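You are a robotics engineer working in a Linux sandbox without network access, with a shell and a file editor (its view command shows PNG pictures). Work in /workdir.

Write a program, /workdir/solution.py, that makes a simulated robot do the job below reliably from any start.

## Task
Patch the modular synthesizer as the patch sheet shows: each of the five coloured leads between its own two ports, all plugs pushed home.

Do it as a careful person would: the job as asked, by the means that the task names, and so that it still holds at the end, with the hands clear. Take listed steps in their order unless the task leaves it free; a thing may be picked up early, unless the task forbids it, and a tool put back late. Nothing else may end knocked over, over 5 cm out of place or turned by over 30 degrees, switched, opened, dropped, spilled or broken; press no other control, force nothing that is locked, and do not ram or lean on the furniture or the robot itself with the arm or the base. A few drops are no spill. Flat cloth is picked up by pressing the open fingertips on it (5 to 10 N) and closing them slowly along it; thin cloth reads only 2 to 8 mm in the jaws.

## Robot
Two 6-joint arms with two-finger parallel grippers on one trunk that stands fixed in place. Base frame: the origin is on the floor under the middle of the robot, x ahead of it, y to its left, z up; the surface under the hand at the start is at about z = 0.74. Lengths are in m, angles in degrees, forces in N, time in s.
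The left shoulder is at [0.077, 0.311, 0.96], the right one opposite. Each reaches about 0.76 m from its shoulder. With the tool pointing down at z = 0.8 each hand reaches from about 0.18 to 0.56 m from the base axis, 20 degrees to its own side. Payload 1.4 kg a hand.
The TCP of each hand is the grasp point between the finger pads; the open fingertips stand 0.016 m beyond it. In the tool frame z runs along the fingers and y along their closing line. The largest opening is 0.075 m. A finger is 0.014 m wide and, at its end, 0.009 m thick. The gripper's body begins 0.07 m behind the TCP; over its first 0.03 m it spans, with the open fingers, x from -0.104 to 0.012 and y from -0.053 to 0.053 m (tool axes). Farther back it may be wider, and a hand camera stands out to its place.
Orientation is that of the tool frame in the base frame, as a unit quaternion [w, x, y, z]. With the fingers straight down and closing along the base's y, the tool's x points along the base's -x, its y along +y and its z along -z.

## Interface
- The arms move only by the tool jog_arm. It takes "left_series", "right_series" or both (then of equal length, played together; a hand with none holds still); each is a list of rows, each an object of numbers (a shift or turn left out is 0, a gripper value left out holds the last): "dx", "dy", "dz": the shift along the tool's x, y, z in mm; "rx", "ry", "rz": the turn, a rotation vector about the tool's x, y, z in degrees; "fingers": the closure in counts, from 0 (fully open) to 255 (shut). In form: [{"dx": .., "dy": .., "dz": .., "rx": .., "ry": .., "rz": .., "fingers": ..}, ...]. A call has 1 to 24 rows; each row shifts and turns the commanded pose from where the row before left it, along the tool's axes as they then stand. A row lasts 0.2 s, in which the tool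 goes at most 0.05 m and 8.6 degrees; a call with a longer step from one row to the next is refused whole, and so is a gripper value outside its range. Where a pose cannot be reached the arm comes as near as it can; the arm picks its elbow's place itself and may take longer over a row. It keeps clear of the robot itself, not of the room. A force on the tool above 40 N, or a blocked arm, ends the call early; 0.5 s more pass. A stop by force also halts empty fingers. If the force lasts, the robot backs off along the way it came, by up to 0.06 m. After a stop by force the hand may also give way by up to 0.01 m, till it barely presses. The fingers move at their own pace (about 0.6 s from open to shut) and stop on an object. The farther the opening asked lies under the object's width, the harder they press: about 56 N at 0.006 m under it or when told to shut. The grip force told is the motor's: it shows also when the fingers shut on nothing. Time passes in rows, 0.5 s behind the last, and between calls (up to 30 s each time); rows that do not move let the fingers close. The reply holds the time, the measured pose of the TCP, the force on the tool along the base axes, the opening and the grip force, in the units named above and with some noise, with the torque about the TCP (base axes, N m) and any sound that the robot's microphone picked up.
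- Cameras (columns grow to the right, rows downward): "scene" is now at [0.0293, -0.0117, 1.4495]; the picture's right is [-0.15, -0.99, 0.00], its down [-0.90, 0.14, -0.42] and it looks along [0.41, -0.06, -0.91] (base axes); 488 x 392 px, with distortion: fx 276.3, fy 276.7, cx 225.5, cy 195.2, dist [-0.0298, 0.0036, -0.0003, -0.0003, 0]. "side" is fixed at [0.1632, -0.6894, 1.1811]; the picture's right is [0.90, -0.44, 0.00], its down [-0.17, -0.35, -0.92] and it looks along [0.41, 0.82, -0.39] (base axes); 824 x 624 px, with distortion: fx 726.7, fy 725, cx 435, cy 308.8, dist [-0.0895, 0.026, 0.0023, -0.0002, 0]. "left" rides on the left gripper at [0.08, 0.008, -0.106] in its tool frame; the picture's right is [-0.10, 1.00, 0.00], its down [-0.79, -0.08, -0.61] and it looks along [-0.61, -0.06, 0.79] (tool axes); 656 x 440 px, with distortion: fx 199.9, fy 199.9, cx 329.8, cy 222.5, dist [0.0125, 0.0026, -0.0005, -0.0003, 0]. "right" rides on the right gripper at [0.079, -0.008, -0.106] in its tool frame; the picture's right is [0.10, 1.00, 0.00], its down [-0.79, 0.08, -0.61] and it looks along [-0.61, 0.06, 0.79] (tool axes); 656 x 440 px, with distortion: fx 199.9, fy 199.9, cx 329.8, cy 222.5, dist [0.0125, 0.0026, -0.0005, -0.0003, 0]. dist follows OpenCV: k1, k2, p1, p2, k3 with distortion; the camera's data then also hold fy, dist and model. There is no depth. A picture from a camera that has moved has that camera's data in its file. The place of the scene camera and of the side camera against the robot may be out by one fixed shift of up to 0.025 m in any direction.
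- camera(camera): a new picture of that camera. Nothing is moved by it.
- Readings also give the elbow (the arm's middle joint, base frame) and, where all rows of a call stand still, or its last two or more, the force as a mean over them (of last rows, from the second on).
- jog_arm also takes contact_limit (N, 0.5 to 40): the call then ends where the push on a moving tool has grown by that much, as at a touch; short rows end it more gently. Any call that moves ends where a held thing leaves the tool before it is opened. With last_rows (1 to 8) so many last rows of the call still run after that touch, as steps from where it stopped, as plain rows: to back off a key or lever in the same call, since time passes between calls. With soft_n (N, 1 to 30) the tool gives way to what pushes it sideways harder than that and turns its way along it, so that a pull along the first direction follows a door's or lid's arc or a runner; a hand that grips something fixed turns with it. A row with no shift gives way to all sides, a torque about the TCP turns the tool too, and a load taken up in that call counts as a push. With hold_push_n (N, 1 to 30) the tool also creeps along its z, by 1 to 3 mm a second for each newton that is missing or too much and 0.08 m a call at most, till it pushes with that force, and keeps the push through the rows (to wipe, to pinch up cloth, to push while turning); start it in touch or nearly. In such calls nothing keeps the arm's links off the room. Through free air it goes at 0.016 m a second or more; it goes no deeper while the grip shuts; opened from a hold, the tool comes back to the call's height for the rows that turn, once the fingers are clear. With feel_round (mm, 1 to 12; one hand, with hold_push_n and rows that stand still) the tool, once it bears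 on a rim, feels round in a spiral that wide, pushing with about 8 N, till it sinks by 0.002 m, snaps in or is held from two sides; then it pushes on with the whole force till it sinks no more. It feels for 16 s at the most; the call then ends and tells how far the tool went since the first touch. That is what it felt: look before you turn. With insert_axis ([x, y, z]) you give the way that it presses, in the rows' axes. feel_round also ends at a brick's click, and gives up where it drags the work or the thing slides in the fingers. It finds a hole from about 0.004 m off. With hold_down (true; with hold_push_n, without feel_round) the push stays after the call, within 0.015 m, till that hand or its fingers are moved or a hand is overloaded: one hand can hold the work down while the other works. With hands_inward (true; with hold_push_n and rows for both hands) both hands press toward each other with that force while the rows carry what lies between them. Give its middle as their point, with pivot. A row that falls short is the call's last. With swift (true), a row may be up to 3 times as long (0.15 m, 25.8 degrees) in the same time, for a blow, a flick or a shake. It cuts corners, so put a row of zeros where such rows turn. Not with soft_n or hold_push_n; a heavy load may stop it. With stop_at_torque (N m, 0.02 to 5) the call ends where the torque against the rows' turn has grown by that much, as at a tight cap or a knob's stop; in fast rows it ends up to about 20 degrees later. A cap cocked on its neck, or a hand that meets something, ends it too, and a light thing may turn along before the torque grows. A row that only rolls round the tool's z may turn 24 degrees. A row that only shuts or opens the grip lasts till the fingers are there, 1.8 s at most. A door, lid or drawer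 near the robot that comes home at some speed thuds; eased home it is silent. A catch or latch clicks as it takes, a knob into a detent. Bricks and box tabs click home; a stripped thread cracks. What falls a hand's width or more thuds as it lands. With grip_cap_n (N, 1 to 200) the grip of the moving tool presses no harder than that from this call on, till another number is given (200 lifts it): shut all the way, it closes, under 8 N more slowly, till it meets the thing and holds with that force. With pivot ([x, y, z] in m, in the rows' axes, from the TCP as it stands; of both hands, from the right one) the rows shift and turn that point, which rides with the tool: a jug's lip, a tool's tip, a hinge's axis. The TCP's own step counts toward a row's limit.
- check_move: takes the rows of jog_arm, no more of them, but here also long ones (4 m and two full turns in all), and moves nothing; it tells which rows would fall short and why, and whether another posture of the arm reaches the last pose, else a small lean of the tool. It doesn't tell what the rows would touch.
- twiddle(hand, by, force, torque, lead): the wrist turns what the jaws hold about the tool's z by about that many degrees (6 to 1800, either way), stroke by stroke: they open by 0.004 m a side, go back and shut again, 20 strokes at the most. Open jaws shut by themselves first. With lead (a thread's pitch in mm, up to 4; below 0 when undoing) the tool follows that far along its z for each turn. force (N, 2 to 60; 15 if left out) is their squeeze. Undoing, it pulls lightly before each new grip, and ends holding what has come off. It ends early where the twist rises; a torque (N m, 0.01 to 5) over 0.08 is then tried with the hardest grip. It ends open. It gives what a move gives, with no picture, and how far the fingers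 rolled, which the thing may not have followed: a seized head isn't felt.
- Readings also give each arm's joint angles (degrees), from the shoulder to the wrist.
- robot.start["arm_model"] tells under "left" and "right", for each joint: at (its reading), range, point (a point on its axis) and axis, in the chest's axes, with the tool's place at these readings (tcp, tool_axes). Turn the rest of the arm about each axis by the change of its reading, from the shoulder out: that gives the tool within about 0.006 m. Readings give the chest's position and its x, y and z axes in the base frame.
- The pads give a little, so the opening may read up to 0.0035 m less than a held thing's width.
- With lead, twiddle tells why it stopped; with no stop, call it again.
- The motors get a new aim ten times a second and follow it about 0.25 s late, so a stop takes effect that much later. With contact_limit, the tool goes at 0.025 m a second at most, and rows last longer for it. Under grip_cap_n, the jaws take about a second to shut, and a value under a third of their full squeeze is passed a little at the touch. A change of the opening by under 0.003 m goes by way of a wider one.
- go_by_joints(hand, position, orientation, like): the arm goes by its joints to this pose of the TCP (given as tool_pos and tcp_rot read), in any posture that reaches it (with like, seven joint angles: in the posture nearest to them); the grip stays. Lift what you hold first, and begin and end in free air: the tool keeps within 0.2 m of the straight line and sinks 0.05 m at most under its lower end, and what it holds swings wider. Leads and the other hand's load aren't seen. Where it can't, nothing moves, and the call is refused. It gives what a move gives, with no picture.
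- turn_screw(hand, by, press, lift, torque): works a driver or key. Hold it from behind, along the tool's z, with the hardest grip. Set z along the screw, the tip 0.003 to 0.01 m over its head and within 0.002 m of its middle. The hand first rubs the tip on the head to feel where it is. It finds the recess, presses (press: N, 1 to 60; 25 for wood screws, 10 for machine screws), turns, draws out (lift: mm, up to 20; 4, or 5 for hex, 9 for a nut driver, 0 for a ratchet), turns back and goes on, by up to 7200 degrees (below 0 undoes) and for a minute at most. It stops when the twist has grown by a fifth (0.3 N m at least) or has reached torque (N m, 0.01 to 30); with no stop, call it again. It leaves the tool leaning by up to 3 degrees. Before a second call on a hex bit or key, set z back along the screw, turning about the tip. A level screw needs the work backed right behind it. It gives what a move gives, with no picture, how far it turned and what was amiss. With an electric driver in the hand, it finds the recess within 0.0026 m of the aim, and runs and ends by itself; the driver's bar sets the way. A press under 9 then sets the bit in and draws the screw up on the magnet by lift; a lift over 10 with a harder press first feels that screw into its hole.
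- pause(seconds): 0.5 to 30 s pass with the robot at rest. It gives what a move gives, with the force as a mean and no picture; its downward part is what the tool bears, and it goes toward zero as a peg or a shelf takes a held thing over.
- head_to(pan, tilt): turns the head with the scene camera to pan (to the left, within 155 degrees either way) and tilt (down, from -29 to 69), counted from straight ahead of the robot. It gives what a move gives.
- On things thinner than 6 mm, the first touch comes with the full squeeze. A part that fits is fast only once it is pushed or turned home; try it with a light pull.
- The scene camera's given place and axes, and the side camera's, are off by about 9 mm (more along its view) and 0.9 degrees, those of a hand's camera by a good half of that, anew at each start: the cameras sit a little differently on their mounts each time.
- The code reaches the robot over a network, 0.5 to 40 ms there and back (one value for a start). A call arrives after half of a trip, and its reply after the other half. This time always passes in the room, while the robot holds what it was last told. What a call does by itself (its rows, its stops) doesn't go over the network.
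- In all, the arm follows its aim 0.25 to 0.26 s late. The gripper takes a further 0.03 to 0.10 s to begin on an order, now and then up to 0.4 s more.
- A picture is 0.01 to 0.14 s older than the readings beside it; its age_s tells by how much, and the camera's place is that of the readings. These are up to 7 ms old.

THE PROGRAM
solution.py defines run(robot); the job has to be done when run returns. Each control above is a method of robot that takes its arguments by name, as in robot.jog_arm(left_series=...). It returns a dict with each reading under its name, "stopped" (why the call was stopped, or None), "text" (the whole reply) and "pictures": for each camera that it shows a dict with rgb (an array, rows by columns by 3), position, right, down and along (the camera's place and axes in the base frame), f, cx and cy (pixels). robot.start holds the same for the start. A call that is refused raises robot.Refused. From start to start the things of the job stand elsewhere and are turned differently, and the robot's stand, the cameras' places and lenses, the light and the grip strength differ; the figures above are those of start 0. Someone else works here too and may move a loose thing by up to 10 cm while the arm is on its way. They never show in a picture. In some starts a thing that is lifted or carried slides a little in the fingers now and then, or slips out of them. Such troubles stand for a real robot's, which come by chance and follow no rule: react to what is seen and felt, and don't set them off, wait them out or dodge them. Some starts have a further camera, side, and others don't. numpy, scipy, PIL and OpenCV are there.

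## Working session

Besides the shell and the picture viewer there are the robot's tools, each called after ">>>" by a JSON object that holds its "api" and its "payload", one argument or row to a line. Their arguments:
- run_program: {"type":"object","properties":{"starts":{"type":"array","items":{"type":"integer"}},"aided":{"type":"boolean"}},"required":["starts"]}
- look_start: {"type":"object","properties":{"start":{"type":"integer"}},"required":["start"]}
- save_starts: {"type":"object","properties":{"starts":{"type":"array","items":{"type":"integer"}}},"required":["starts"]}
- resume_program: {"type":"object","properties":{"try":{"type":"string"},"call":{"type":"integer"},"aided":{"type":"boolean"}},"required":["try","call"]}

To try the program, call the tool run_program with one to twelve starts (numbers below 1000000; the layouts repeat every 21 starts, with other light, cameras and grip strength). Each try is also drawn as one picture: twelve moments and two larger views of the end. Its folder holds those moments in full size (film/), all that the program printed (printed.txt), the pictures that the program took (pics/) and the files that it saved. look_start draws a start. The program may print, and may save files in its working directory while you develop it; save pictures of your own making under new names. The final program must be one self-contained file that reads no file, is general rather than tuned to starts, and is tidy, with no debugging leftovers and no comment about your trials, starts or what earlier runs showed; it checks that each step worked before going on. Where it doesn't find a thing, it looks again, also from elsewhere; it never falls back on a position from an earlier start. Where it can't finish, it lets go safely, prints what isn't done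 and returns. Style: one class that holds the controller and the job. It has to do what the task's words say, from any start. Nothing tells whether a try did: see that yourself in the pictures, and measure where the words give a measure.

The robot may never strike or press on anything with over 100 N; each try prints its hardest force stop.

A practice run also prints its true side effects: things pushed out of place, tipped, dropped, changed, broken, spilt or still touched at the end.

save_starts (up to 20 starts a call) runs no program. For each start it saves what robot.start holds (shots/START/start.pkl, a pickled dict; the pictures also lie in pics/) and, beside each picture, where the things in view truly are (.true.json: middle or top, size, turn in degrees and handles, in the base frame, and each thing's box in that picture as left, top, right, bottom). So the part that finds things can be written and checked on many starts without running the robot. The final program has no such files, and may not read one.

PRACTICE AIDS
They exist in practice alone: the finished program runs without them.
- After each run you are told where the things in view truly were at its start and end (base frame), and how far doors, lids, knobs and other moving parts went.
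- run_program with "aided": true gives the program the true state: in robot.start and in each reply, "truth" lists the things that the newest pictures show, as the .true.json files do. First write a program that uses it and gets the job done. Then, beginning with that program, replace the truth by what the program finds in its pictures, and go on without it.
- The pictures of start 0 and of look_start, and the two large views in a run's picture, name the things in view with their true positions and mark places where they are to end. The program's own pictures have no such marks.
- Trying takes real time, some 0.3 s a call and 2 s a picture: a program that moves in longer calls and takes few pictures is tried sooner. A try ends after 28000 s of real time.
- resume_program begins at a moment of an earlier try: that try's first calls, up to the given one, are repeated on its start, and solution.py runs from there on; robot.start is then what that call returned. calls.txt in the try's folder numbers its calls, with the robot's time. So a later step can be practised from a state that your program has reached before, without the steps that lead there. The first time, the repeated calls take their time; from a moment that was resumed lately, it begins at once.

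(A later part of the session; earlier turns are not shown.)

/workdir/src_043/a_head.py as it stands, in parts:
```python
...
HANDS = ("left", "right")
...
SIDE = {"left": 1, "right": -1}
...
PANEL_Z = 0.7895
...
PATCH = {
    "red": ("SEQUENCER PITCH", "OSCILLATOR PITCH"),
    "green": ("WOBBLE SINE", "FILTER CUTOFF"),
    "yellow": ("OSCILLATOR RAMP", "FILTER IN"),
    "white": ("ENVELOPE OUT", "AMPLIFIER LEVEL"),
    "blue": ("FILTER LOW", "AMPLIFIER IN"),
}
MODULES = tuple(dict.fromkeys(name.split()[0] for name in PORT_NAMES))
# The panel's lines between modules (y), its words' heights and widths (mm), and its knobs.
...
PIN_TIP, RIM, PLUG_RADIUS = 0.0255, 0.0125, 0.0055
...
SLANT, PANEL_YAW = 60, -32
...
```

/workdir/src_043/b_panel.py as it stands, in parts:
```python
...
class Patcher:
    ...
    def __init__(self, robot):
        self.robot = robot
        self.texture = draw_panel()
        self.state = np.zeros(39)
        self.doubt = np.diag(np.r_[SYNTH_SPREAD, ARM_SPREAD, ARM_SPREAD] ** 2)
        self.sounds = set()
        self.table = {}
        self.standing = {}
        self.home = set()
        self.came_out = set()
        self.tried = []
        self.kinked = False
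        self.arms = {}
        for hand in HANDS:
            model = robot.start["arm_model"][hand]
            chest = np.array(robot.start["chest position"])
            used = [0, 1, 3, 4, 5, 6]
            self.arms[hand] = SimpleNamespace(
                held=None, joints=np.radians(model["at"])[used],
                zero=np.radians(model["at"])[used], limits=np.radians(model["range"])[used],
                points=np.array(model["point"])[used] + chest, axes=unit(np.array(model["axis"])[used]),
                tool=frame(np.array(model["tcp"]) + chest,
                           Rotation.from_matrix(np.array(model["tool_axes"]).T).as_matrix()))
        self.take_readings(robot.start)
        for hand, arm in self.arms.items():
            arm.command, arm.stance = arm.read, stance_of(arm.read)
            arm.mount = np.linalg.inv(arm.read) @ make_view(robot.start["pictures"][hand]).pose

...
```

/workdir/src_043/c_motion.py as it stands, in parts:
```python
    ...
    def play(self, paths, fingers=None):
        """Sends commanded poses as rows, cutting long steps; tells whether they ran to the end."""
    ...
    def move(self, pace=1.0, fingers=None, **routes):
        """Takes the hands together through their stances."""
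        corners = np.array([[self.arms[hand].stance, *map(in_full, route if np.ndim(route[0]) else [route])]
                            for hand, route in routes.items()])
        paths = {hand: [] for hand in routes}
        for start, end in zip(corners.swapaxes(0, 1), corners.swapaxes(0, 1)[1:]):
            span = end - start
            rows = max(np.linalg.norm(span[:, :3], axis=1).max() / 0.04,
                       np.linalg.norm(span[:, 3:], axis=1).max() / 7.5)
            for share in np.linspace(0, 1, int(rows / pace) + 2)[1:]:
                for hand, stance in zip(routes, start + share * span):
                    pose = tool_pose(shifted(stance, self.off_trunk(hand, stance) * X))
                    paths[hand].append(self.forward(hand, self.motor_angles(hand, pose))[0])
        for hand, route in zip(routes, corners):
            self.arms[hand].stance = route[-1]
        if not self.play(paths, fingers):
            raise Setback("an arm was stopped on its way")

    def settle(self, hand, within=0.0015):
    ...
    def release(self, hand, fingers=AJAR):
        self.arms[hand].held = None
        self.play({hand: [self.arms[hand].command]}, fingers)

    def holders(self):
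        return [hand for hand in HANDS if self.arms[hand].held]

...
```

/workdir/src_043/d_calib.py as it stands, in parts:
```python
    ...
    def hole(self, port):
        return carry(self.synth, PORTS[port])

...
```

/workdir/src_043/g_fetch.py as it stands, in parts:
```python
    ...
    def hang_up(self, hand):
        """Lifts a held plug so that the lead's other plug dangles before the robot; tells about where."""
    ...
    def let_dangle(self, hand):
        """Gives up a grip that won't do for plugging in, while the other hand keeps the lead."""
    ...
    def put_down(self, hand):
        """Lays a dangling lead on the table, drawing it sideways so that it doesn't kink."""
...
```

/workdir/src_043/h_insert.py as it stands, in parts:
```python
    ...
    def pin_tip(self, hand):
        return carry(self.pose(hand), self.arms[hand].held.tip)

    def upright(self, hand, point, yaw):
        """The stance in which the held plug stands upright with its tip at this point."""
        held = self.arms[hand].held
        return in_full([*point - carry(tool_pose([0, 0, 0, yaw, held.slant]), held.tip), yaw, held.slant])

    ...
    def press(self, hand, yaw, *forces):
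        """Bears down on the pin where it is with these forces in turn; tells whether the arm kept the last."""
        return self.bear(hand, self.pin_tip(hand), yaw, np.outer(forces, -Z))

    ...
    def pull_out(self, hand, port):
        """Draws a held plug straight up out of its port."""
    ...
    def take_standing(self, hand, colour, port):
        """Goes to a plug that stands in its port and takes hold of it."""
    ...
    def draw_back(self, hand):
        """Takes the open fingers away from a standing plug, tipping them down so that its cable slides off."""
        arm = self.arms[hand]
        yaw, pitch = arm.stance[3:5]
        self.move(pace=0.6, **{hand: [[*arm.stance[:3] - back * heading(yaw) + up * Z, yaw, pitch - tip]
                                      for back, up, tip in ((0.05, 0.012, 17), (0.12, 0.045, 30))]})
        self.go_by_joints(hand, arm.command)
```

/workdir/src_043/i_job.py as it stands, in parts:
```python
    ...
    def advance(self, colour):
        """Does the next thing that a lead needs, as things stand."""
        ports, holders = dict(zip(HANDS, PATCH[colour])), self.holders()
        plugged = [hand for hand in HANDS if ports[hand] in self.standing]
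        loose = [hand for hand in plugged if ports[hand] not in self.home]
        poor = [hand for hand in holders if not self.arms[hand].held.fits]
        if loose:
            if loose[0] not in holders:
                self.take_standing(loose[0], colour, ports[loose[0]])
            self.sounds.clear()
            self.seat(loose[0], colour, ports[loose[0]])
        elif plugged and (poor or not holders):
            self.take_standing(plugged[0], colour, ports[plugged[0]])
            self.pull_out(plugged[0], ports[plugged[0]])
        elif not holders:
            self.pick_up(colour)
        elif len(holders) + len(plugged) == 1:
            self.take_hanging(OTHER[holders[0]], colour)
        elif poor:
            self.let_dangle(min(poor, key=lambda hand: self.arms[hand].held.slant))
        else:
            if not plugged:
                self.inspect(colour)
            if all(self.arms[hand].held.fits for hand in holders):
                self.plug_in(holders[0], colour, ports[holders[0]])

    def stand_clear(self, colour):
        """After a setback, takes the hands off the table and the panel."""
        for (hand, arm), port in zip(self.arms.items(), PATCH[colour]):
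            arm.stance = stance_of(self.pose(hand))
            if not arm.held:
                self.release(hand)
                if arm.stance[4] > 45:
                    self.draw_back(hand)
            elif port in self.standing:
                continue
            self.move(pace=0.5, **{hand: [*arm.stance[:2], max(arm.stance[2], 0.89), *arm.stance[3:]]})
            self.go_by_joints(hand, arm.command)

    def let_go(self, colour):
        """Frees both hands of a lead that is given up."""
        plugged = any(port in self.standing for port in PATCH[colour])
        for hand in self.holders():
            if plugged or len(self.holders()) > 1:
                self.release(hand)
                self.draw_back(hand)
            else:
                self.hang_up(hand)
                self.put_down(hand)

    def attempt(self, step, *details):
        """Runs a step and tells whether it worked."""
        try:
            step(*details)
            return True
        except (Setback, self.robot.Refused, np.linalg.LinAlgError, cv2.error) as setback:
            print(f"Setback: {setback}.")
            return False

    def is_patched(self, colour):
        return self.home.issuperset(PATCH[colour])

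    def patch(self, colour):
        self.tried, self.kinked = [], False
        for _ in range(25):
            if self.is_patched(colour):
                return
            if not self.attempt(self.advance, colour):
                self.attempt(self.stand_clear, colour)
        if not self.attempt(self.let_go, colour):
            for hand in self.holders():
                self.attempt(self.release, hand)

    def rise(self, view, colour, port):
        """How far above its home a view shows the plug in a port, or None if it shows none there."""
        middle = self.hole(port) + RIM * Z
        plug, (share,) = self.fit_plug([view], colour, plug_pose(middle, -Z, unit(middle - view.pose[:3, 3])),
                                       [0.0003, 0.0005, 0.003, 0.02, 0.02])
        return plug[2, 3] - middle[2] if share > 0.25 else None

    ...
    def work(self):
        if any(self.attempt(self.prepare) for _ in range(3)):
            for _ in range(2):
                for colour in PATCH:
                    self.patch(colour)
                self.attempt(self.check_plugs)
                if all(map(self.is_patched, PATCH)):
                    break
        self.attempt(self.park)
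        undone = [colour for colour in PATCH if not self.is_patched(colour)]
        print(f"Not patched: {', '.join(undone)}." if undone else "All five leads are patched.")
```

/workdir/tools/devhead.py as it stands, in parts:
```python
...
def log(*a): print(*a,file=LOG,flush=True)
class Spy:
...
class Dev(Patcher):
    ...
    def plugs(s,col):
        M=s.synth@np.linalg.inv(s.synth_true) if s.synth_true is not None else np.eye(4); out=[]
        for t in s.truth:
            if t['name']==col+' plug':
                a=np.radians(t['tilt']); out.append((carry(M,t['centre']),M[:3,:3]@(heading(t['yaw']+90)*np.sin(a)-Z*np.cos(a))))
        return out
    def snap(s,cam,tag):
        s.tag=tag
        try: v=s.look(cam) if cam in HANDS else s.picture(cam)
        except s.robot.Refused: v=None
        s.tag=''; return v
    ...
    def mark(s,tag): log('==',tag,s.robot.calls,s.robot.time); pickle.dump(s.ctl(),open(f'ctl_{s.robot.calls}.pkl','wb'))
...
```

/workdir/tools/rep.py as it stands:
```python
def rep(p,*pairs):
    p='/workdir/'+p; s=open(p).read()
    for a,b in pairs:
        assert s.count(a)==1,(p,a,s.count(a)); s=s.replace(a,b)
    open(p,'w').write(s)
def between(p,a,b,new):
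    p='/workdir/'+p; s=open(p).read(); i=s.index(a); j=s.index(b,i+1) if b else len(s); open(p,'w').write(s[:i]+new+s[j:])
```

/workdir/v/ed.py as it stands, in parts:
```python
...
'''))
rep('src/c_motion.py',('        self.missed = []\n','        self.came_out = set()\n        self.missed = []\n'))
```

```bash
cd /workdir; python - <<'EOF'
exec(open('tools/rep.py').read())
rep('src/a_head.py',('''MODULES = tuple(''','''# The leads whose plugs, once in, bar the way to a lead's ports in the back row.
IN_THE_WAY = {"red": ("yellow",), "green": ("blue", "yellow"), "white": ("blue",)}
MODULES = tuple('''))
rep('src/b_panel.py',('''        self.kinked = False
''','''        self.kinked = False
        self.bumps = 0
'''))
rep('src/c_motion.py',('''        if not self.play(paths, fingers):
            raise''','''        if not self.play(paths, fingers):
            self.bumps += 1
            raise'''))
rep('src/i_job.py',('''            self.take_standing(plugged[0], colour, ports[plugged[0]])
            self.pull_out(plugged[0], ports[plugged[0]])
''','''            self.withdraw(colour)
'''),('''    def stand_clear(self, colour):''','''    def withdraw(self, colour):
        """Pulls out the next of a lead's plugs."""
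        hand, port = next((hand, port) for hand, port in zip(HANDS, PATCH[colour]) if port in self.standing)
        if not self.arms[hand].held:
            self.take_standing(hand, colour, port)
        self.pull_out(hand, port)

    def stand_clear(self, colour):'''))
between('src/i_job.py','    def let_go','    def attempt','''    def let_go(self, colour):
        """Frees both hands of a lead; one that is not plugged in is laid on the table."""
        if len(self.holders()) > 1 and self.is_out(colour):
            self.let_dangle(min(HANDS, key=lambda hand: self.arms[hand].held.slant))
        for hand in self.holders():
            if self.is_out(colour):
                self.hang_up(hand)
                self.put_down(hand)
            else:
                self.release(hand)
                self.draw_back(hand)

''')
between('src/i_job.py','    def patch','    def rise','''    def is_out(self, colour):
        return self.standing.keys().isdisjoint(PATCH[colour])

    def persist(self, step, colour, done):
        """Repeats a step on a lead till it is done, or gives up after many tries or a few bumps; tells which."""
        self.tried, self.kinked, self.bumps = [], False, 0
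        for _ in range(25):
            if done(colour) or self.bumps > 3:
                break
            if not self.attempt(step, colour):
                self.attempt(self.stand_clear, colour)
        if not self.attempt(self.let_go, colour):
            for hand in self.holders():
                self.attempt(self.release, hand)
        return done(colour)

    def patch(self, colour):
        if all(self.persist(self.withdraw, other, self.is_out) for other in IN_THE_WAY.get(colour, ())):
            self.persist(self.advance, colour, self.is_patched)

''')
rep('src/i_job.py',('''                for colour in PATCH:
                    self.patch(colour)
''','''                for colour in PATCH:
                    if not self.is_patched(colour):
                        self.patch(colour)
'''))
EOF
cat > e20.py <<'EOF'
class Faulty(Dev):
    """one plug is secretly left standing high (kind 0) or left out (kind 1); the last check has to find it"""
    struck=False; fake=False
    def setup(s):
        k=int(abs(s.robot.start['pictures']['scene']['rgb'].astype(int).sum())); s.kind=(k//7)%2
        s.victim=[PATCH[c][i] for c,i in (('red',1),('green',1),('white',1),('yellow',1),('red',0),('green',0),('blue',1))][k%7]
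        if s.victim not in [p[1] for p in PATCH.values()]: s.kind=0
        log('VICTIM',s.victim,s.kind)
    def rise(s,v,col,port):
        r=Dev.rise(s,v,col,port); s.seen.setdefault(port,[]).append('-' if r is None else f'{1000*r:.0f}'); return r
    def check_plugs(s):
        s.seen={}; Dev.check_plugs(s); log('RISES',' | '.join(' '.join(v) for v in s.seen.values())); s.snap('side','checked')
    def push_home(s,h,yaw):
        if s.fake: s.fake=False; s.press(h,yaw,0); log('FAKED high',round(1000*(s.pin_tip(h)[2]-PANEL_Z),1)); return True
        return Dev.push_home(s,h,yaw)
    def plug_in(s,h,col,port):
        if port==s.victim and not s.struck:
            s.struck=True
            if s.kind:
                s.move(pace=0.6,**{h:s.upright(h,s.hole(port)+(-0.03,-0.03,0.03),PANEL_YAW*SIDE[h])}); s.standing[port]=PANEL_Z+RIM; s.home.add(port)
                s.release(h); s.draw_back(h); log('FAKED out'); return
            s.fake=True
        Dev.plug_in(s,h,col,port)
    def withdraw(s,col):
        s.mark('withdraw '+col)
        try: Dev.withdraw(s,col)
        except Setback as e:
            log('SETBACK',s.robot.calls,e); s.snap('side','setback'); s.snap('scene','setback'); raise
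    def let_go(s,col):
        h=s.holders(); Dev.let_go(s,col)
        if h: log('laid',col); s.snap('side','laid'+col)
def run(robot):
    import traceback
    try:
        s=Faulty(Spy(robot)); s.setup(); s.robot.most=10; s.most_setbacks=12; s.work()
    except Exception as e: log(traceback.format_exc()[-500:] if not isinstance(e,SystemError) else 'ABORT')
    print(len(s.home),s.robot.time)
EOF
sh mk.sh e20.py; cat src/i_job.py | sed -n 20,100p
```

```text
            self.take_hanging(OTHER[holders[0]], colour)
        elif poor:
            self.let_dangle(min(poor, key=lambda hand: self.arms[hand].held.slant))
        else:
            if not plugged:
                self.inspect(colour)
            if all(self.arms[hand].held.fits for hand in holders):
                self.plug_in(holders[0], colour, ports[holders[0]])

    def withdraw(self, colour):
        """Pulls out the next of a lead's plugs."""
        hand, port = next((hand, port) for hand, port in zip(HANDS, PATCH[colour]) if port in self.standing)
        if not self.arms[hand].held:
            self.take_standing(hand, colour, port)
        self.pull_out(hand, port)

    def stand_clear(self, colour):
        """After a setback, takes the hands off the table and the panel."""
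        for (hand, arm), port in zip(self.arms.items(), PATCH[colour]):
            arm.stance = stance_of(self.pose(hand))
            if not arm.held:
                self.release(hand)
                if arm.stance[4] > 45:
                    self.draw_back(hand)
            elif port in self.standing:
                continue
            self.move(pace=0.5, **{hand: [*arm.stance[:2], max(arm.stance[2], 0.89), *arm.stance[3:]]})
            self.go_by_joints(hand, arm.command)

    def let_go(self, colour):
        """Frees both hands of a lead; one that is not plugged in is laid on the table."""
        if len(self.holders()) > 1 and self.is_out(colour):
            self.let_dangle(min(HANDS, key=lambda hand: self.arms[hand].held.slant))
        for hand in self.holders():
            if self.is_out(colour):
                self.hang_up(hand)
                self.put_down(hand)
            else:
                self.release(hand)
                self.draw_back(hand)

    def attempt(self, step, *details):
        """Runs a step and tells whether it worked."""
        try:
            step(*details)
            return True
        except (Setback, self.robot.Refused, np.linalg.LinAlgError, cv2.error) as setback:
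            print(f"Setback: {setback}.")
            return False

    def is_patched(self, colour):
        return self.home.issuperset(PATCH[colour])

    def is_out(self, colour):
        return self.standing.keys().isdisjoint(PATCH[colour])

    def persist(self, step, colour, done):
        """Repeats a step on a lead till it is done, or gives up after many tries or a few bumps; tells which."""
        self.tried, self.kinked, self.bumps = [], False, 0
        for _ in range(25):
            if done(colour) or self.bumps > 3:
                break
            if not self.attempt(step, colour):
                self.attempt(self.stand_clear, colour)
        if not self.attempt(self.let_go, colour):
            for hand in self.holders():
                self.attempt(self.release, hand)
        return done(colour)

    def patch(self, colour):
        if all(self.persist(self.withdraw, other, self.is_out) for other in IN_THE_WAY.get(colour, ())):
            self.persist(self.advance, colour, self.is_patched)

    def rise(self, view, colour, port):
        """How far above its home a view shows the plug in a port, or None if it shows none there."""
        middle = self.hole(port) + RIM * Z
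        plug, (share,) = self.fit_plug([view], colour, plug_pose(middle, -Z, unit(middle - view.pose[:3, 3])),
                                       [0.0003, 0.0005, 0.003, 0.02, 0.02])
        return plug[2, 3] - middle[2] if share > 0.25 else None

    def check_plugs(self):
```

>>> {"api": "run_program", "payload": {
  "starts": [171,172,173,174,175,176,177,178,179,180],
  "aided": true
}}

```text
start 171: the program ran to its end; ended at 2050 s after 1552 calls; force stops 0; side effects: none; picture: runs/044_start171/film.png
truly, at the start (base frame, m): red synth lead middle [0.306, 0.024, 0.743]; red plug middle [0.402, 0.037, 0.746], turned -95.0 degrees; red plug middle [0.399, -0.005, 0.746], turned -95.0 degrees; yellow synth lead middle [0.297, 0.285, 0.743]; yellow plug middle [0.387, 0.323, 0.746], turned -79.0 degrees; yellow plug middle [0.395, 0.282, 0.746], turned -79.0 degrees; green synth lead middle [0.308, -0.074, 0.743]; green plug middle [0.406, -0.082, 0.746], turned -107.0 degrees; green plug middle [0.393, -0.122, 0.746], turned -107.0 degrees; blue synth lead middle [0.306, 0.188, 0.743]; blue plug middle [0.402, 0.207, 0.746], turned -91.0 degrees; blue plug middle [0.401, 0.165, 0.746], turned -91.0 degrees; white synth lead middle [0.297, 0.093, 0.743]; white plug middle [0.393, 0.115, 0.746], turned -89.0 degrees; white plug middle [0.393, 0.073, 0.746], turned -89.0 degrees; brown mailer left front ear middle [0.304, -0.368, 0.741], turned to -0.0 degrees (shut 90.0, open 0.0)
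truly, at the end (base frame, m): red synth lead middle [0.585, 0.173, 0.826]; red plug middle [0.539, 0.2, 0.802], turned 96.0 degrees; red plug middle [0.541, 0.152, 0.802], turned 21.0 degrees; yellow synth lead middle [0.464, 0.065, 0.794]; yellow plug middle [0.497, 0.15, 0.802], turned 11.0 degrees; yellow plug middle [0.457, -0.037, 0.749], turned 61.0 degrees; green synth lead middle [0.535, 0.063, 0.823]; green plug middle [0.542, 0.104, 0.802], turned 142.0 degrees; green plug middle [0.544, 0.056, 0.802], turned 170.0 degrees; blue synth lead middle [0.476, -0.049, 0.886]; blue plug middle [0.502, 0.006, 0.802], turned -121.0 degrees; blue plug middle [0.506, -0.09, 0.802], turned -104.0 degrees; white synth lead middle [0.556, -0.021, 0.825]; white plug middle [0.504, -0.042, 0.802], turned 77.0 degrees; white plug middle [0.55, -0.088, 0.802], turned 37.0 degrees; brown mailer left front ear middle [0.304, -0.368, 0.741], turned to -0.0 degrees (shut 90.0, open 0.0)
truly, parts that move: brown mailer left front ear turns from 90 (shut) to 0 (open) degrees: -0 at the start, -0 to -0 on the way, -0 at the end; brown mailer left inner wall turns from 90 (shut) to 0 (open) degrees: -0 at the start, -0 to -0 on the way, -0 at the end; brown mailer left wall top turns from 90 (shut) to 0 (open) degrees: -0 at the start, -0 to -0 on the way, -0 at the end
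Setback: the green plug did not go home in FILTER CUTOFF.
Setback: the green plug came out of WOBBLE SINE.
Setback: the green plug did not go home in FILTER CUTOFF.
Setback: the yellow plug did not go home in FILTER IN.
Setback: the yellow plug did not go home in FILTER IN.
Setback: the yellow plug did not go home in FILTER IN.
Setback: the yellow plug did not go home in FILTER IN.
Not patched: yellow.
9 2050.4

start 172: the program ran to its end; ended at 1236 s after 884 calls; force stops 0; side effects: none; picture: runs/044_start172/film.png
truly, at the start (base frame, m): red synth lead middle [0.288, -0.089, 0.743]; red plug middle [0.383, -0.069, 0.746], turned -91.0 degrees; red plug middle [0.383, -0.111, 0.746], turned -91.0 degrees; yellow synth lead middle [0.443, 0.225, 0.743]; yellow plug middle [0.541, 0.229, 0.746], turned -100.0 degrees; yellow plug middle [0.534, 0.188, 0.746], turned -100.0 degrees; green synth lead middle [0.291, -0.232, 0.743]; green plug middle [0.365, -0.167, 0.746], turned -61.0 degrees; green plug middle [0.385, -0.204, 0.746], turned -61.0 degrees; blue synth lead middle [0.288, 0.075, 0.743]; blue plug middle [0.375, 0.119, 0.746], turned -75.0 degrees; blue plug middle [0.386, 0.079, 0.746], turned -75.0 degrees; white synth lead middle [0.316, -0.009, 0.743]; white plug middle [0.409, 0.024, 0.746], turned -83.0 degrees; white plug middle [0.414, -0.018, 0.746], turned -83.0 degrees; low block middle [0.305, 0.395, 0.755], turned -86.0 degrees
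truly, at the end (base frame, m): red synth lead middle [0.559, 0.059, 0.823]; red plug middle [0.536, 0.102, 0.802], turned 116.0 degrees; red plug middle [0.534, 0.054, 0.802], turned 116.0 degrees; yellow synth lead middle [0.527, 0.02, 0.875]; yellow plug middle [0.488, -0.041, 0.802], turned 117.0 degrees; yellow plug middle [0.49, 0.056, 0.802], turned 146.0 degrees; green synth lead middle [0.558, -0.036, 0.822]; green plug middle [0.533, 0.006, 0.802], turned 143.0 degrees; green plug middle [0.532, -0.042, 0.802], turned 134.0 degrees; blue synth lead middle [0.467, -0.136, 0.813]; blue plug middle [0.487, -0.089, 0.802], turned 61.0 degrees; blue plug middle [0.484, -0.185, 0.802], turned 173.0 degrees; white synth lead middle [0.546, -0.16, 0.826]; white plug middle [0.486, -0.137, 0.802], turned 78.0 degrees; white plug middle [0.528, -0.186, 0.802], turned 26.0 degrees; short block middle [0.385, 0.318, 0.767], turned -86.0 degrees
truly, parts that move: brown mailer left inner wall turns from 90 (shut) to 0 (open) degrees: -0 at the start, -0 to -0 on the way, -0 at the end
Setback: the blue plug does not stand in FILTER LOW.
All five leads are patched.
10 1235.5

start 173: the program ran to its end; ended at 1069 s after 753 calls; force stops 0; side effects: none; picture: runs/044_start173/film.png
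truly, at the start (base frame, m): red synth lead middle [0.308, -0.126, 0.743]; red plug middle [0.4, -0.094, 0.746], turned -83.0 degrees; red plug middle [0.405, -0.136, 0.746], turned -83.0 degrees; yellow synth lead middle [0.301, 0.159, 0.743]; yellow plug middle [0.386, 0.208, 0.746], turned -72.0 degrees; yellow plug middle [0.398, 0.168, 0.746], turned -72.0 degrees; green synth lead middle [0.337, -0.245, 0.743]; green plug middle [0.428, -0.207, 0.746], turned -80.0 degrees; green plug middle [0.435, -0.248, 0.746], turned -80.0 degrees; blue synth lead middle [0.299, 0.087, 0.743]; blue plug middle [0.394, 0.112, 0.746], turned -87.0 degrees; blue plug middle [0.396, 0.07, 0.746], turned -87.0 degrees; white synth lead middle [0.318, -0.022, 0.743]; white plug middle [0.401, 0.03, 0.746], turned -71.0 degrees; white plug middle [0.415, -0.01, 0.746], turned -71.0 degrees; low block middle [0.305, 0.318, 0.755], turned -94.0 degrees
truly, at the end (base frame, m): red synth lead middle [0.587, 0.115, 0.826]; red plug middle [0.542, 0.14, 0.802], turned 149.0 degrees; red plug middle [0.543, 0.092, 0.802], turned 76.0 degrees; yellow synth lead middle [0.476, 0.039, 0.817]; yellow plug middle [0.499, 0.091, 0.802], turned 14.0 degrees; yellow plug middle [0.502, -0.005, 0.802], turned 77.0 degrees; green synth lead middle [0.556, 0.002, 0.821]; green plug middle [0.545, 0.044, 0.802], turned 143.0 degrees; green plug middle [0.546, -0.003, 0.802], turned 152.0 degrees; blue synth lead middle [0.495, -0.115, 0.828]; blue plug middle [0.504, -0.053, 0.802], turned 12.0 degrees; blue plug middle [0.506, -0.149, 0.802], turned 104.0 degrees; white synth lead middle [0.567, -0.121, 0.827]; white plug middle [0.505, -0.101, 0.802], turned 83.0 degrees; white plug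 middle [0.55, -0.148, 0.802], turned 31.0 degrees; short block middle [0.385, 0.318, 0.767], turned -86.0 degrees
truly, parts that move: brown mailer left inner wall turns from 90 (shut) to 0 (open) degrees: -0 at the start, -0 to -0 on the way, -0 at the end
All five leads are patched.
10 1068.7

start 174: the program ran to its end; ended at 728 s after 498 calls; force stops 0; side effects: none; picture: runs/044_start174/film.png
truly, at the start (base frame, m): red synth lead middle [0.28, -0.151, 0.743]; red plug middle [0.375, -0.129, 0.746], turned -90.0 degrees; red plug middle [0.375, -0.171, 0.746], turned -90.0 degrees; yellow synth lead middle [0.277, 0.139, 0.743]; yellow plug middle [0.377, 0.163, 0.746], turned -83.0 degrees; yellow plug middle [0.368, 0.115, 0.746], turned -90.0 degrees; green synth lead middle [0.3, -0.234, 0.743]; green plug middle [0.397, -0.224, 0.746], turned -97.0 degrees; green plug middle [0.392, -0.266, 0.746], turned -97.0 degrees; blue synth lead middle [0.32, 0.053, 0.743]; blue plug middle [0.417, 0.048, 0.746], turned -103.0 degrees; blue plug middle [0.41, 0.013, 0.746], turned -103.0 degrees; white synth lead middle [0.323, -0.033, 0.743]; white plug middle [0.421, -0.042, 0.746], turned -108.0 degrees; white plug middle [0.408, -0.082, 0.746], turned -108.0 degrees; low block middle [0.305, 0.345, 0.755], turned -86.0 degrees
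truly, at the end (base frame, m): red synth lead middle [0.577, 0.065, 0.822]; red plug middle [0.54, 0.096, 0.802], turned 143.0 degrees; red plug middle [0.539, 0.048, 0.802], turned 106.0 degrees; yellow synth lead middle [0.523, -0.011, 0.829]; yellow plug middle [0.495, 0.048, 0.802], turned 57.0 degrees; yellow plug middle [0.493, -0.048, 0.802], turned 29.0 degrees; green synth lead middle [0.576, -0.028, 0.824]; green plug middle [0.538, 0.0, 0.807], turned 146.0 degrees; green plug middle [0.537, -0.048, 0.802], turned 115.0 degrees; blue synth lead middle [0.517, -0.14, 0.889]; blue plug middle [0.491, -0.192, 0.802], turned 28.0 degrees; blue plug middle [0.493, -0.096, 0.802], turned 77.0 degrees; white synth lead middle [0.55, -0.166, 0.824]; white plug middle [0.492, -0.144, 0.802], turned 148.0 degrees; white plug middle [0.535, -0.193, 0.802], turned 91.0 degrees; short block middle [0.385, 0.268, 0.767], turned -86.0 degrees
truly, parts that move: brown mailer left inner wall turns from 90 (shut) to 0 (open) degrees: -0 at the start, -0 to -0 on the way, -0 at the end
All five leads are patched.
10 728.1

start 175: the program ran to its end; ended at 1014 s after 713 calls; force stops 0; side effects: none; picture: runs/044_start175/film.png
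truly, at the start (base frame, m): red synth lead middle [0.277, -0.156, 0.743]; red plug middle [0.372, -0.132, 0.746], turned -89.0 degrees; red plug middle [0.373, -0.174, 0.746], turned -89.0 degrees; yellow synth lead middle [0.46, 0.159, 0.743]; yellow plug middle [0.555, 0.181, 0.746], turned -90.0 degrees; yellow plug middle [0.555, 0.139, 0.746], turned -90.0 degrees; green synth lead middle [0.349, -0.338, 0.743]; green plug middle [0.419, -0.27, 0.746], turned -58.0 degrees; green plug middle [0.441, -0.306, 0.746], turned -58.0 degrees; blue synth lead middle [0.301, 0.003, 0.743]; blue plug middle [0.387, 0.051, 0.746], turned -73.0 degrees; blue plug middle [0.399, 0.01, 0.746], turned -73.0 degrees; white synth lead middle [0.28, -0.069, 0.743]; white plug middle [0.374, -0.04, 0.746], turned -85.0 degrees; white plug middle [0.378, -0.082, 0.746], turned -85.0 degrees; low block middle [0.305, 0.345, 0.755], turned -86.0 degrees
truly, at the end (base frame, m): red synth lead middle [0.585, 0.018, 0.821]; red plug middle [0.556, 0.059, 0.802], turned 148.0 degrees; red plug middle [0.555, 0.011, 0.802], turned 119.0 degrees; yellow synth lead middle [0.538, -0.046, 0.845]; yellow plug middle [0.51, 0.013, 0.802], turned -171.0 degrees; yellow plug middle [0.507, -0.083, 0.802], turned 114.0 degrees; green synth lead middle [0.597, -0.06, 0.875]; green plug middle [0.551, -0.085, 0.802], turned 120.0 degrees; green plug middle [0.553, -0.037, 0.802], turned 150.0 degrees; blue synth lead middle [0.529, -0.203, 0.843]; blue plug middle [0.506, -0.131, 0.802], turned 81.0 degrees; blue plug middle [0.502, -0.227, 0.802], turned 31.0 degrees; white synth lead middle [0.502, -0.222, 0.817]; white plug middle [0.504, -0.179, 0.802], turned 61.0 degrees; white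 plug middle [0.546, -0.229, 0.802], turned 81.0 degrees; short block middle [0.385, 0.268, 0.767], turned -86.0 degrees
truly, parts that move: brown mailer left inner wall turns from 90 (shut) to 0 (open) degrees: -0 at the start, -0 to -0 on the way, -0 at the end
Setback: the white plug or the panel has shifted.
All five leads are patched.
10 1014.5

start 176: the program ran to its end; ended at 1153 s after 758 calls; force stops 0; side effects: none; picture: runs/044_start176/film.png
truly, at the start (base frame, m): red synth lead middle [0.318, -0.165, 0.744]; red plug middle [0.408, -0.123, 0.746], turned -76.0 degrees; red plug middle [0.412, -0.158, 0.746], turned -72.0 degrees; yellow synth lead middle [0.303, 0.088, 0.744]; yellow plug middle [0.386, 0.127, 0.746], turned -77.0 degrees; yellow plug middle [0.398, 0.113, 0.746], turned -67.0 degrees; green synth lead middle [0.325, -0.211, 0.744]; green plug middle [0.423, -0.219, 0.746], turned -104.0 degrees; green plug middle [0.409, -0.258, 0.746], turned -108.0 degrees; blue synth lead middle [0.315, 0.036, 0.744]; blue plug middle [0.406, 0.034, 0.746], turned -105.0 degrees; blue plug middle [0.413, 0.009, 0.746], turned -97.0 degrees; white synth lead middle [0.295, -0.064, 0.743]; white plug middle [0.391, -0.047, 0.746], turned -92.0 degrees; white plug middle [0.389, -0.089, 0.746], turned -92.0 degrees; low block middle [0.305, 0.345, 0.755], turned -86.0 degrees
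truly, at the end (base frame, m): red synth lead middle [0.565, 0.035, 0.823]; red plug middle [0.54, 0.077, 0.802], turned 146.0 degrees; red plug middle [0.542, 0.029, 0.802], turned 121.0 degrees; yellow synth lead middle [0.525, -0.047, 0.835]; yellow plug middle [0.498, 0.026, 0.802], turned -166.0 degrees; yellow plug middle [0.503, -0.07, 0.802], turned 31.0 degrees; green synth lead middle [0.587, -0.046, 0.823]; green plug middle [0.547, -0.067, 0.802], turned -104.0 degrees; green plug middle [0.545, -0.019, 0.802], turned -32.0 degrees; blue synth lead middle [0.513, -0.13, 0.862]; blue plug middle [0.511, -0.213, 0.802], turned -58.0 degrees; blue plug middle [0.506, -0.117, 0.802], turned 166.0 degrees; white synth lead middle [0.568, -0.186, 0.824]; white plug middle [0.508, -0.165, 0.802], turned 146.0 degrees; white plug middle [0.554, -0.211, 0.802], turned 99.0 degrees; short block middle [0.385, 0.268, 0.767], turned -86.0 degrees
truly, parts that move: brown mailer left inner wall turns from 90 (shut) to 0 (open) degrees: -0 at the start, -0 to -0 on the way, -0 at the end
Setback: the dangling yellow plug was not caught.
All five leads are patched.
10 1153.0

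start 177: the program ran to its end; ended at 765 s after 543 calls; force stops 0; side effects: none; picture: runs/044_start177/film.png
truly, at the start (base frame, m): red synth lead middle [0.279, -0.087, 0.743]; red plug middle [0.374, -0.065, 0.746], turned -89.0 degrees; red plug middle [0.375, -0.107, 0.746], turned -89.0 degrees; yellow synth lead middle [0.424, 0.25, 0.743]; yellow plug middle [0.521, 0.245, 0.746], turned -105.0 degrees; yellow plug middle [0.51, 0.204, 0.746], turned -105.0 degrees; green synth lead middle [0.35, -0.226, 0.743]; green plug middle [0.448, -0.226, 0.746], turned -102.0 degrees; green plug middle [0.439, -0.267, 0.746], turned -102.0 degrees; blue synth lead middle [0.271, 0.039, 0.743]; blue plug middle [0.357, 0.086, 0.746], turned -74.0 degrees; blue plug middle [0.369, 0.045, 0.746], turned -74.0 degrees; white synth lead middle [0.35, 0.009, 0.743]; white plug middle [0.447, 0.035, 0.746], turned -97.0 degrees; white plug middle [0.442, -0.007, 0.746], turned -97.0 degrees; brown mailer left front ear middle [0.304, -0.468, 0.741], turned to -0.0 degrees (shut 90.0, open 0.0)
truly, at the end (base frame, m): red synth lead middle [0.602, 0.08, 0.822]; red plug middle [0.56, 0.104, 0.802], turned 148.0 degrees; red plug middle [0.56, 0.056, 0.802], turned 88.0 degrees; yellow synth lead middle [0.526, 0.006, 0.893]; yellow plug middle [0.517, -0.04, 0.802], turned 123.0 degrees; yellow plug middle [0.516, 0.056, 0.802], turned 60.0 degrees; green synth lead middle [0.601, -0.019, 0.823]; green plug middle [0.56, 0.008, 0.802], turned 150.0 degrees; green plug middle [0.561, -0.04, 0.802], turned 106.0 degrees; blue synth lead middle [0.539, -0.158, 0.85]; blue plug middle [0.517, -0.088, 0.802], turned 87.0 degrees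; blue plug middle [0.517, -0.184, 0.802], turned 30.0 degrees; white synth lead middle [0.577, -0.157, 0.828]; white plug middle [0.517, -0.136, 0.802], turned 73.0 degrees; white plug middle [0.561, -0.184, 0.802], turned 46.0 degrees; short block middle [0.385, 0.318, 0.767], turned -86.0 degrees
truly, parts that move: brown mailer left front ear turns from 90 (shut) to 0 (open) degrees: -0 at the start, -0 to -0 on the way, -0 at the end; brown mailer left inner wall turns from 90 (shut) to 0 (open) degrees: -0 at the start, -0 to -0 on the way, -0 at the end
All five leads are patched.
10 765.1

start 178: the program ran to its end; ended at 1583 s after 1150 calls; force stops 0; side effects: none; picture: runs/044_start178/film.png
truly, at the start (base frame, m): red synth lead middle [0.291, -0.18, 0.743]; red plug middle [0.381, -0.141, 0.746], turned -79.0 degrees; red plug middle [0.388, -0.183, 0.746], turned -79.0 degrees; yellow synth lead middle [0.278, 0.164, 0.743]; yellow plug middle [0.375, 0.15, 0.746], turned -111.0 degrees; yellow plug middle [0.36, 0.111, 0.746], turned -111.0 degrees; green synth lead middle [0.381, -0.341, 0.743]; green plug middle [0.46, -0.282, 0.746], turned -65.0 degrees; green plug middle [0.477, -0.321, 0.746], turned -65.0 degrees; blue synth lead middle [0.287, 0.037, 0.743]; blue plug middle [0.384, 0.04, 0.746], turned -100.0 degrees; blue plug middle [0.377, -0.001, 0.746], turned -100.0 degrees; white synth lead middle [0.288, -0.051, 0.743]; white plug middle [0.385, -0.038, 0.746], turned -95.0 degrees; white plug middle [0.382, -0.08, 0.746], turned -95.0 degrees; low block middle [0.305, 0.268, 0.755], turned -94.0 degrees
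truly, at the end (base frame, m): red synth lead middle [0.574, 0.057, 0.88]; red plug middle [0.532, 0.035, 0.802], turned 113.0 degrees; red plug middle [0.535, 0.083, 0.802], turned 144.0 degrees; yellow synth lead middle [0.526, 0.004, 0.869]; yellow plug middle [0.482, -0.058, 0.802], turned 131.0 degrees; yellow plug middle [0.488, 0.038, 0.802], turned 146.0 degrees; green synth lead middle [0.549, -0.047, 0.825]; green plug middle [0.529, -0.013, 0.802], turned 147.0 degrees; green plug middle [0.526, -0.061, 0.802], turned 162.0 degrees; blue synth lead middle [0.53, -0.162, 0.844]; blue plug middle [0.479, -0.106, 0.802], turned -64.0 degrees; blue plug middle [0.473, -0.201, 0.802], turned -60.0 degrees; white synth lead middle [0.528, -0.132, 0.827]; white plug middle [0.517, -0.204, 0.802], turned 97.0 degrees; white plug middle [0.476, -0.154, 0.802], turned 146.0 degrees; short block middle [0.385, 0.268, 0.767], turned -86.0 degrees
truly, parts that move: brown mailer left inner wall turns from 90 (shut) to 0 (open) degrees: -0 at the start, -0 to -0 on the way, -0 at the end
Setback: the blue plug does not stand in FILTER LOW.
Setback: the green plug did not go home in FILTER CUTOFF.
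All five leads are patched.
10 1582.7

start 179: the program ran to its end; ended at 667 s after 452 calls; force stops 0; side effects: none; picture: runs/044_start179/film.png
truly, at the start (base frame, m): red synth lead middle [0.308, -0.137, 0.744]; red plug middle [0.384, -0.076, 0.746], turned -62.0 degrees; red plug middle [0.401, -0.108, 0.746], turned -63.0 degrees; yellow synth lead middle [0.413, 0.174, 0.743]; yellow plug middle [0.488, 0.236, 0.746], turned -62.0 degrees; yellow plug middle [0.507, 0.199, 0.746], turned -62.0 degrees; green synth lead middle [0.324, -0.203, 0.743]; green plug middle [0.422, -0.197, 0.746], turned -98.0 degrees; green plug middle [0.416, -0.237, 0.746], turned -99.0 degrees; blue synth lead middle [0.32, 0.096, 0.743]; blue plug middle [0.413, 0.124, 0.746], turned -86.0 degrees; blue plug middle [0.416, 0.082, 0.746], turned -86.0 degrees; white synth lead middle [0.294, -0.019, 0.743]; white plug middle [0.38, 0.029, 0.746], turned -73.0 degrees; white plug middle [0.392, -0.011, 0.746], turned -73.0 degrees; low block middle [0.305, 0.318, 0.755], turned -94.0 degrees
truly, at the end (base frame, m): red synth lead middle [0.567, 0.066, 0.891]; red plug middle [0.538, 0.043, 0.802], turned 112.0 degrees; red plug middle [0.535, 0.094, 0.812], turned 136.0 degrees; yellow synth lead middle [0.517, 0.0, 0.891]; yellow plug middle [0.495, -0.054, 0.803], turned 31.0 degrees; yellow plug middle [0.494, 0.043, 0.802], turned 85.0 degrees; green synth lead middle [0.578, -0.034, 0.823]; green plug middle [0.538, -0.005, 0.802], turned 146.0 degrees; green plug middle [0.539, -0.053, 0.802], turned 98.0 degrees; blue synth lead middle [0.51, -0.167, 0.833]; blue plug middle [0.495, -0.102, 0.802], turned 72.0 degrees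; blue plug middle [0.496, -0.198, 0.802], turned 33.0 degrees; white synth lead middle [0.559, -0.17, 0.827]; white plug middle [0.496, -0.149, 0.802], turned 82.0 degrees; white plug middle [0.54, -0.197, 0.802], turned 34.0 degrees; low block middle [0.305, 0.318, 0.755], turned -94.0 degrees
truly, parts that move: brown mailer left inner wall turns from 90 (shut) to 0 (open) degrees: -0 at the start, -0 to -0 on the way, -0 at the end
All five leads are patched.
10 666.7

start 180: the program ran to its end; ended at 928 s after 672 calls; force stops 0; side effects: none; picture: runs/044_start180/film.png
truly, at the start (base frame, m): red synth lead middle [0.318, -0.114, 0.744]; red plug middle [0.411, -0.093, 0.746], turned -88.0 degrees; red plug middle [0.413, -0.135, 0.746], turned -88.0 degrees; yellow synth lead middle [0.384, 0.201, 0.743]; yellow plug middle [0.468, 0.251, 0.746], turned -72.0 degrees; yellow plug middle [0.481, 0.211, 0.746], turned -72.0 degrees; green synth lead middle [0.226, -0.086, 0.742]; green plug middle [0.318, -0.054, 0.746], turned -83.0 degrees; green plug middle [0.323, -0.096, 0.746], turned -83.0 degrees; blue synth lead middle [0.306, 0.099, 0.743]; blue plug middle [0.402, 0.115, 0.746], turned -93.0 degrees; blue plug middle [0.4, 0.073, 0.746], turned -93.0 degrees; white synth lead middle [0.301, -0.027, 0.743]; white plug middle [0.391, 0.008, 0.746], turned -79.0 degrees; white plug middle [0.399, -0.033, 0.746], turned -79.0 degrees; low block middle [0.305, 0.395, 0.755], turned -86.0 degrees
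truly, at the end (base frame, m): red synth lead middle [0.573, 0.08, 0.82]; red plug middle [0.535, 0.109, 0.802], turned 149.0 degrees; red plug middle [0.535, 0.061, 0.802], turned 111.0 degrees; yellow synth lead middle [0.519, 0.016, 0.887]; yellow plug middle [0.491, -0.035, 0.802], turned 30.0 degrees; yellow plug middle [0.491, 0.061, 0.802], turned 57.0 degrees; green synth lead middle [0.576, -0.016, 0.822]; green plug middle [0.535, 0.013, 0.802], turned 146.0 degrees; green plug middle [0.535, -0.035, 0.802], turned 97.0 degrees; blue synth lead middle [0.545, -0.131, 0.86]; blue plug middle [0.492, -0.083, 0.802], turned -52.0 degrees; blue plug middle [0.492, -0.179, 0.802], turned -124.0 degrees; white synth lead middle [0.553, -0.152, 0.825]; white plug middle [0.492, -0.131, 0.802], turned 145.0 degrees; white plug middle [0.536, -0.179, 0.802], turned 79.0 degrees; short block middle [0.385, 0.318, 0.767], turned -86.0 degrees
truly, parts that move: brown mailer left inner wall turns from 90 (shut) to 0 (open) degrees: -0 at the start, -0 to -0 on the way, -0 at the end
Setback: the blue plug does not stand in FILTER LOW.
All five leads are patched.
10 928.3
```

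```bash
cd /workdir; for d in runs/044_start*; do echo "# $d"; grep -h "VICTIM\|FAKED\|RISES\|SETBACK\|laid" $d/log.txt | cut -c1-260 | tr '\n' ';'; echo; done
```

```text
# runs/044_start171
VICTIM FILTER CUTOFF 1;FAKED out;RISES 0 - 1 - 0 -0 1 3 | - 0 -1 1 1 -1 4 1 | -1 0 0 - - 1 -0 -0 | - - - - - - - - | 2 -0 1 0 1 -0 1 1 | 1 -0 1 3 1 2 1 0 | -2 -2 -0 -1 -0 -1 0 2 | -2 -1 -2 -0 4 -1 1 -0 | 1 1 1 1 0 -0 1 1 | -1 -1 0 1 -0 1 2 1;laid blue;laid yellow;SETBACK 677 the green plug did not go home in FILTER CUTOFF;SETBACK 769 the green plug came out of WOBBLE SINE;SETBACK 834 the green plug did not go home in FILTER CUTOFF;SETBACK 1060 the yellow plug did not go home in FILTER IN;SETBACK 1177 the yellow plug did not go home in FILTER IN;SETBACK 1296 the yellow plug did not go home in FILTER IN;SETBACK 1396 the yellow plug did not go home in FILTER IN;laid yellow;RISES 0 - 1 - | - 0 -0 1 | 1 0 1 -1 | 0 1 1 -0 | 1 1 1 1 | -1 -1 -0 -0 | -1 -1 -2 0 | 0 0 0 1 | 0 1 0 1;
# runs/044_start172
VICTIM FILTER CUTOFF 1;FAKED out;RISES -1 0 1 - 0 -1 1 1 | 1 0 0 1 0 0 1 1 | -0 -0 -0 0 -1 -2 1 1 | - - - - - - - - | 1 1 0 0 -0 -0 1 1 | 1 1 0 0 1 -0 1 1 | -1 -2 0 -1 -0 -2 -2 -0 | 0 -2 -1 -1 1 1 -2 0 | 0 1 0 1 0 1 1 1 | 0 1 0 1 0 1 1 1;SETBACK 497 the blue plug does not stand in FILTER LOW;laid blue;laid yellow;RISES 0 -1 1 - | 1 0 1 0 | -0 0 0 0 | 1 1 1 0 | 1 0 1 -0 | 1 1 0 1 | -1 -2 0 -1 | 1 - -1 - | 0 0 3 1 | 0 1 1 1;
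# runs/044_start173
VICTIM FILTER CUTOFF 1;FAKED out;RISES 1 -0 1 - 1 -1 2 0 | 1 1 1 -0 1 -1 1 0 | 0 -2 0 1 -1 -0 1 -0 | - - - - - - - - | 1 -0 1 4 2 -1 1 0 | 1 -2 1 -1 0 -0 1 0 | -0 -2 0 -0 0 -2 -1 -0 | 3 0 1 -1 3 -2 -4 -1 | 0 1 0 1 -0 -0 1 1 | 1 1 0 1 1 2 1 2;laid blue;laid yellow;RISES 0 -1 -0 - | 1 -0 1 1 | 0 - 0 1 | - -0 0 0 | 1 -1 0 3 | 1 1 0 1 | -1 -2 -0 -1 | -1 -2 0 -0 | -1 1 1 0 | -0 -0 -0 1;
# runs/044_start174
VICTIM WOBBLE SINE 0;FAKED high -7.1;RISES -1 0 0 - | -1 -0 0 0 | -1 1 3 2 | -0 0 0 0 | 0 1 0 3 | 0 0 0 0 | -2 -2 0 -1 | 2 -0 1 - | 0 1 1 0 | 1 1 1 1;
# runs/044_start175
VICTIM OSCILLATOR PITCH 1;FAKED out;SETBACK 278 the white plug or the panel has shifted;RISES -0 -0 -0 1 -0 -1 1 1 | - - - - - - - - | -0 -1 0 0 -3 - 0 2 | -0 -0 0 -0 -2 - 0 3 | 1 1 0 0 1 1 2 1 | -1 1 -0 0 -1 1 1 1 | 0 -1 0 -0 -0 -0 -2 -0 | -2 -2 -1 -2 3 -0 -2 1 | 1 -0 1 1 -0 1 1 2 | 2 1 1 0 0 0 1 1;laid yellow;RISES -0 0 0 1 | 0 1 1 1 | -0 -0 0 0 | -0 0 0 0 | -1 -2 -0 2 | 1 1 0 1 | -1 -1 0 -1 | -2 -1 0 -2 | -0 2 1 1 | -0 1 1 0;
# runs/044_start176
VICTIM OSCILLATOR PITCH 1;FAKED out;RISES -0 1 0 2 0 2 2 | - - - - - - - | -1 0 -0 0 - 6 1 | -0 -0 0 0 -0 1 1 | -0 1 0 -0 1 1 1 | -1 2 -0 1 2 1 1 | -0 -0 1 -1 -0 -2 -0 | 1 -1 -1 -1 0 -2 1 | 0 1 2 1 1 0 1 | 1 0 1 1 1 0 1;laid yellow;SETBACK 655 the dangling yellow plug was not caught;RISES -0 -0 -0 -0 | -0 0 -0 -0 | -1 0 -0 0 | -1 -0 0 0 | -0 0 -0 1 | -1 2 0 1 | -1 -1 1 -1 | -1 -2 1 -1 | 0 1 2 1 | 1 1 1 1;
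# runs/044_start177
VICTIM FILTER IN 1;FAKED out;RISES -0 0 0 - 1 -0 1 2 | 0 0 0 0 -1 -0 1 1 | 0 0 -0 -0 - - -0 1 | -0 1 0 -0 -2 - 1 1 | 1 -1 1 1 -1 2 1 1 | - - - - - - - - | 1 -1 0 -1 -0 -0 -2 1 | - -1 -0 -4 -1 -2 2 -4 | -0 -0 0 1 -0 1 0 1 | 0 1 0 1 0 0 1 1;RISES 0 0 -0 - | 0 0 -0 0 | -1 -0 -0 0 | 0 0 0 0 | 1 0 4 0 | -0 1 1 0 | -0 -2 -0 -1 | - -1 -0 - | -0 1 0 1 | 0 1 1 1;
# runs/044_start178
VICTIM FILTER CUTOFF 1;FAKED out;RISES 0 0 1 -2 0 -1 2 1 | -1 -0 0 -0 -1 0 1 1 | 0 -0 0 -0 -0 - 2 1 | - - - - - - - - | 1 -0 0 3 -1 1 1 1 | -1 -3 -0 -1 -1 -2 1 -0 | -0 -1 1 -1 -0 -2 -2 3 | -0 3 -0 - -2 -1 -2 4 | 0 1 1 -0 0 -0 1 2 | 1 -1 0 1 -0 1 1 2;SETBACK 438 the blue plug does not stand in FILTER LOW;laid blue;laid yellow;SETBACK 702 the green plug did not go home in FILTER CUTOFF;RISES 0 -0 0 - | -0 -0 0 -0 | -0 -0 0 -1 | 0 -1 0 -0 | -1 0 0 1 | 1 0 0 -1 | -1 -2 0 -1 | 0 -0 -0 - | 0 0 0 3 | 0 0 1 1;
# runs/044_start179
VICTIM SEQUENCER PITCH 0;FAKED high -4.9;RISES 1 - 2 - | 0 -0 0 -0 | 0 -0 -0 -0 | 0 -0 0 0 | 1 -1 0 4 | -0 2 1 2 | -1 -1 0 -0 | -3 -1 -1 - | 0 -0 1 3 | 0 -2 0 0;
# runs/044_start180
VICTIM AMPLIFIER IN 1;FAKED out;RISES 1 -0 1 - 1 -1 2 2 | -0 -0 1 0 -1 0 2 1 | -1 -1 -0 0 0 -2 3 3 | -1 -1 0 -0 -1 - 1 3 | 1 -2 1 1 0 3 1 1 | 0 1 1 -0 -1 -1 1 1 | -1 -2 0 -1 0 -2 -2 2 | 2 -0 1 -1 -0 -2 1 3 | 1 0 2 1 -1 -0 1 1 | - - - - - - - -;SETBACK 519 the blue plug does not stand in FILTER LOW;SETBACK 521 the blue plug does not stand in FILTER LOW;RISES -1 -0 1 - | -1 -0 0 0 | -1 -1 -0 0 | -1 -0 -0 1 | -0 -1 1 1 | -1 1 -0 1 | -1 -2 0 -1 | 1 -1 0 - | 1 1 2 1 | 1 1 1 1;
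```

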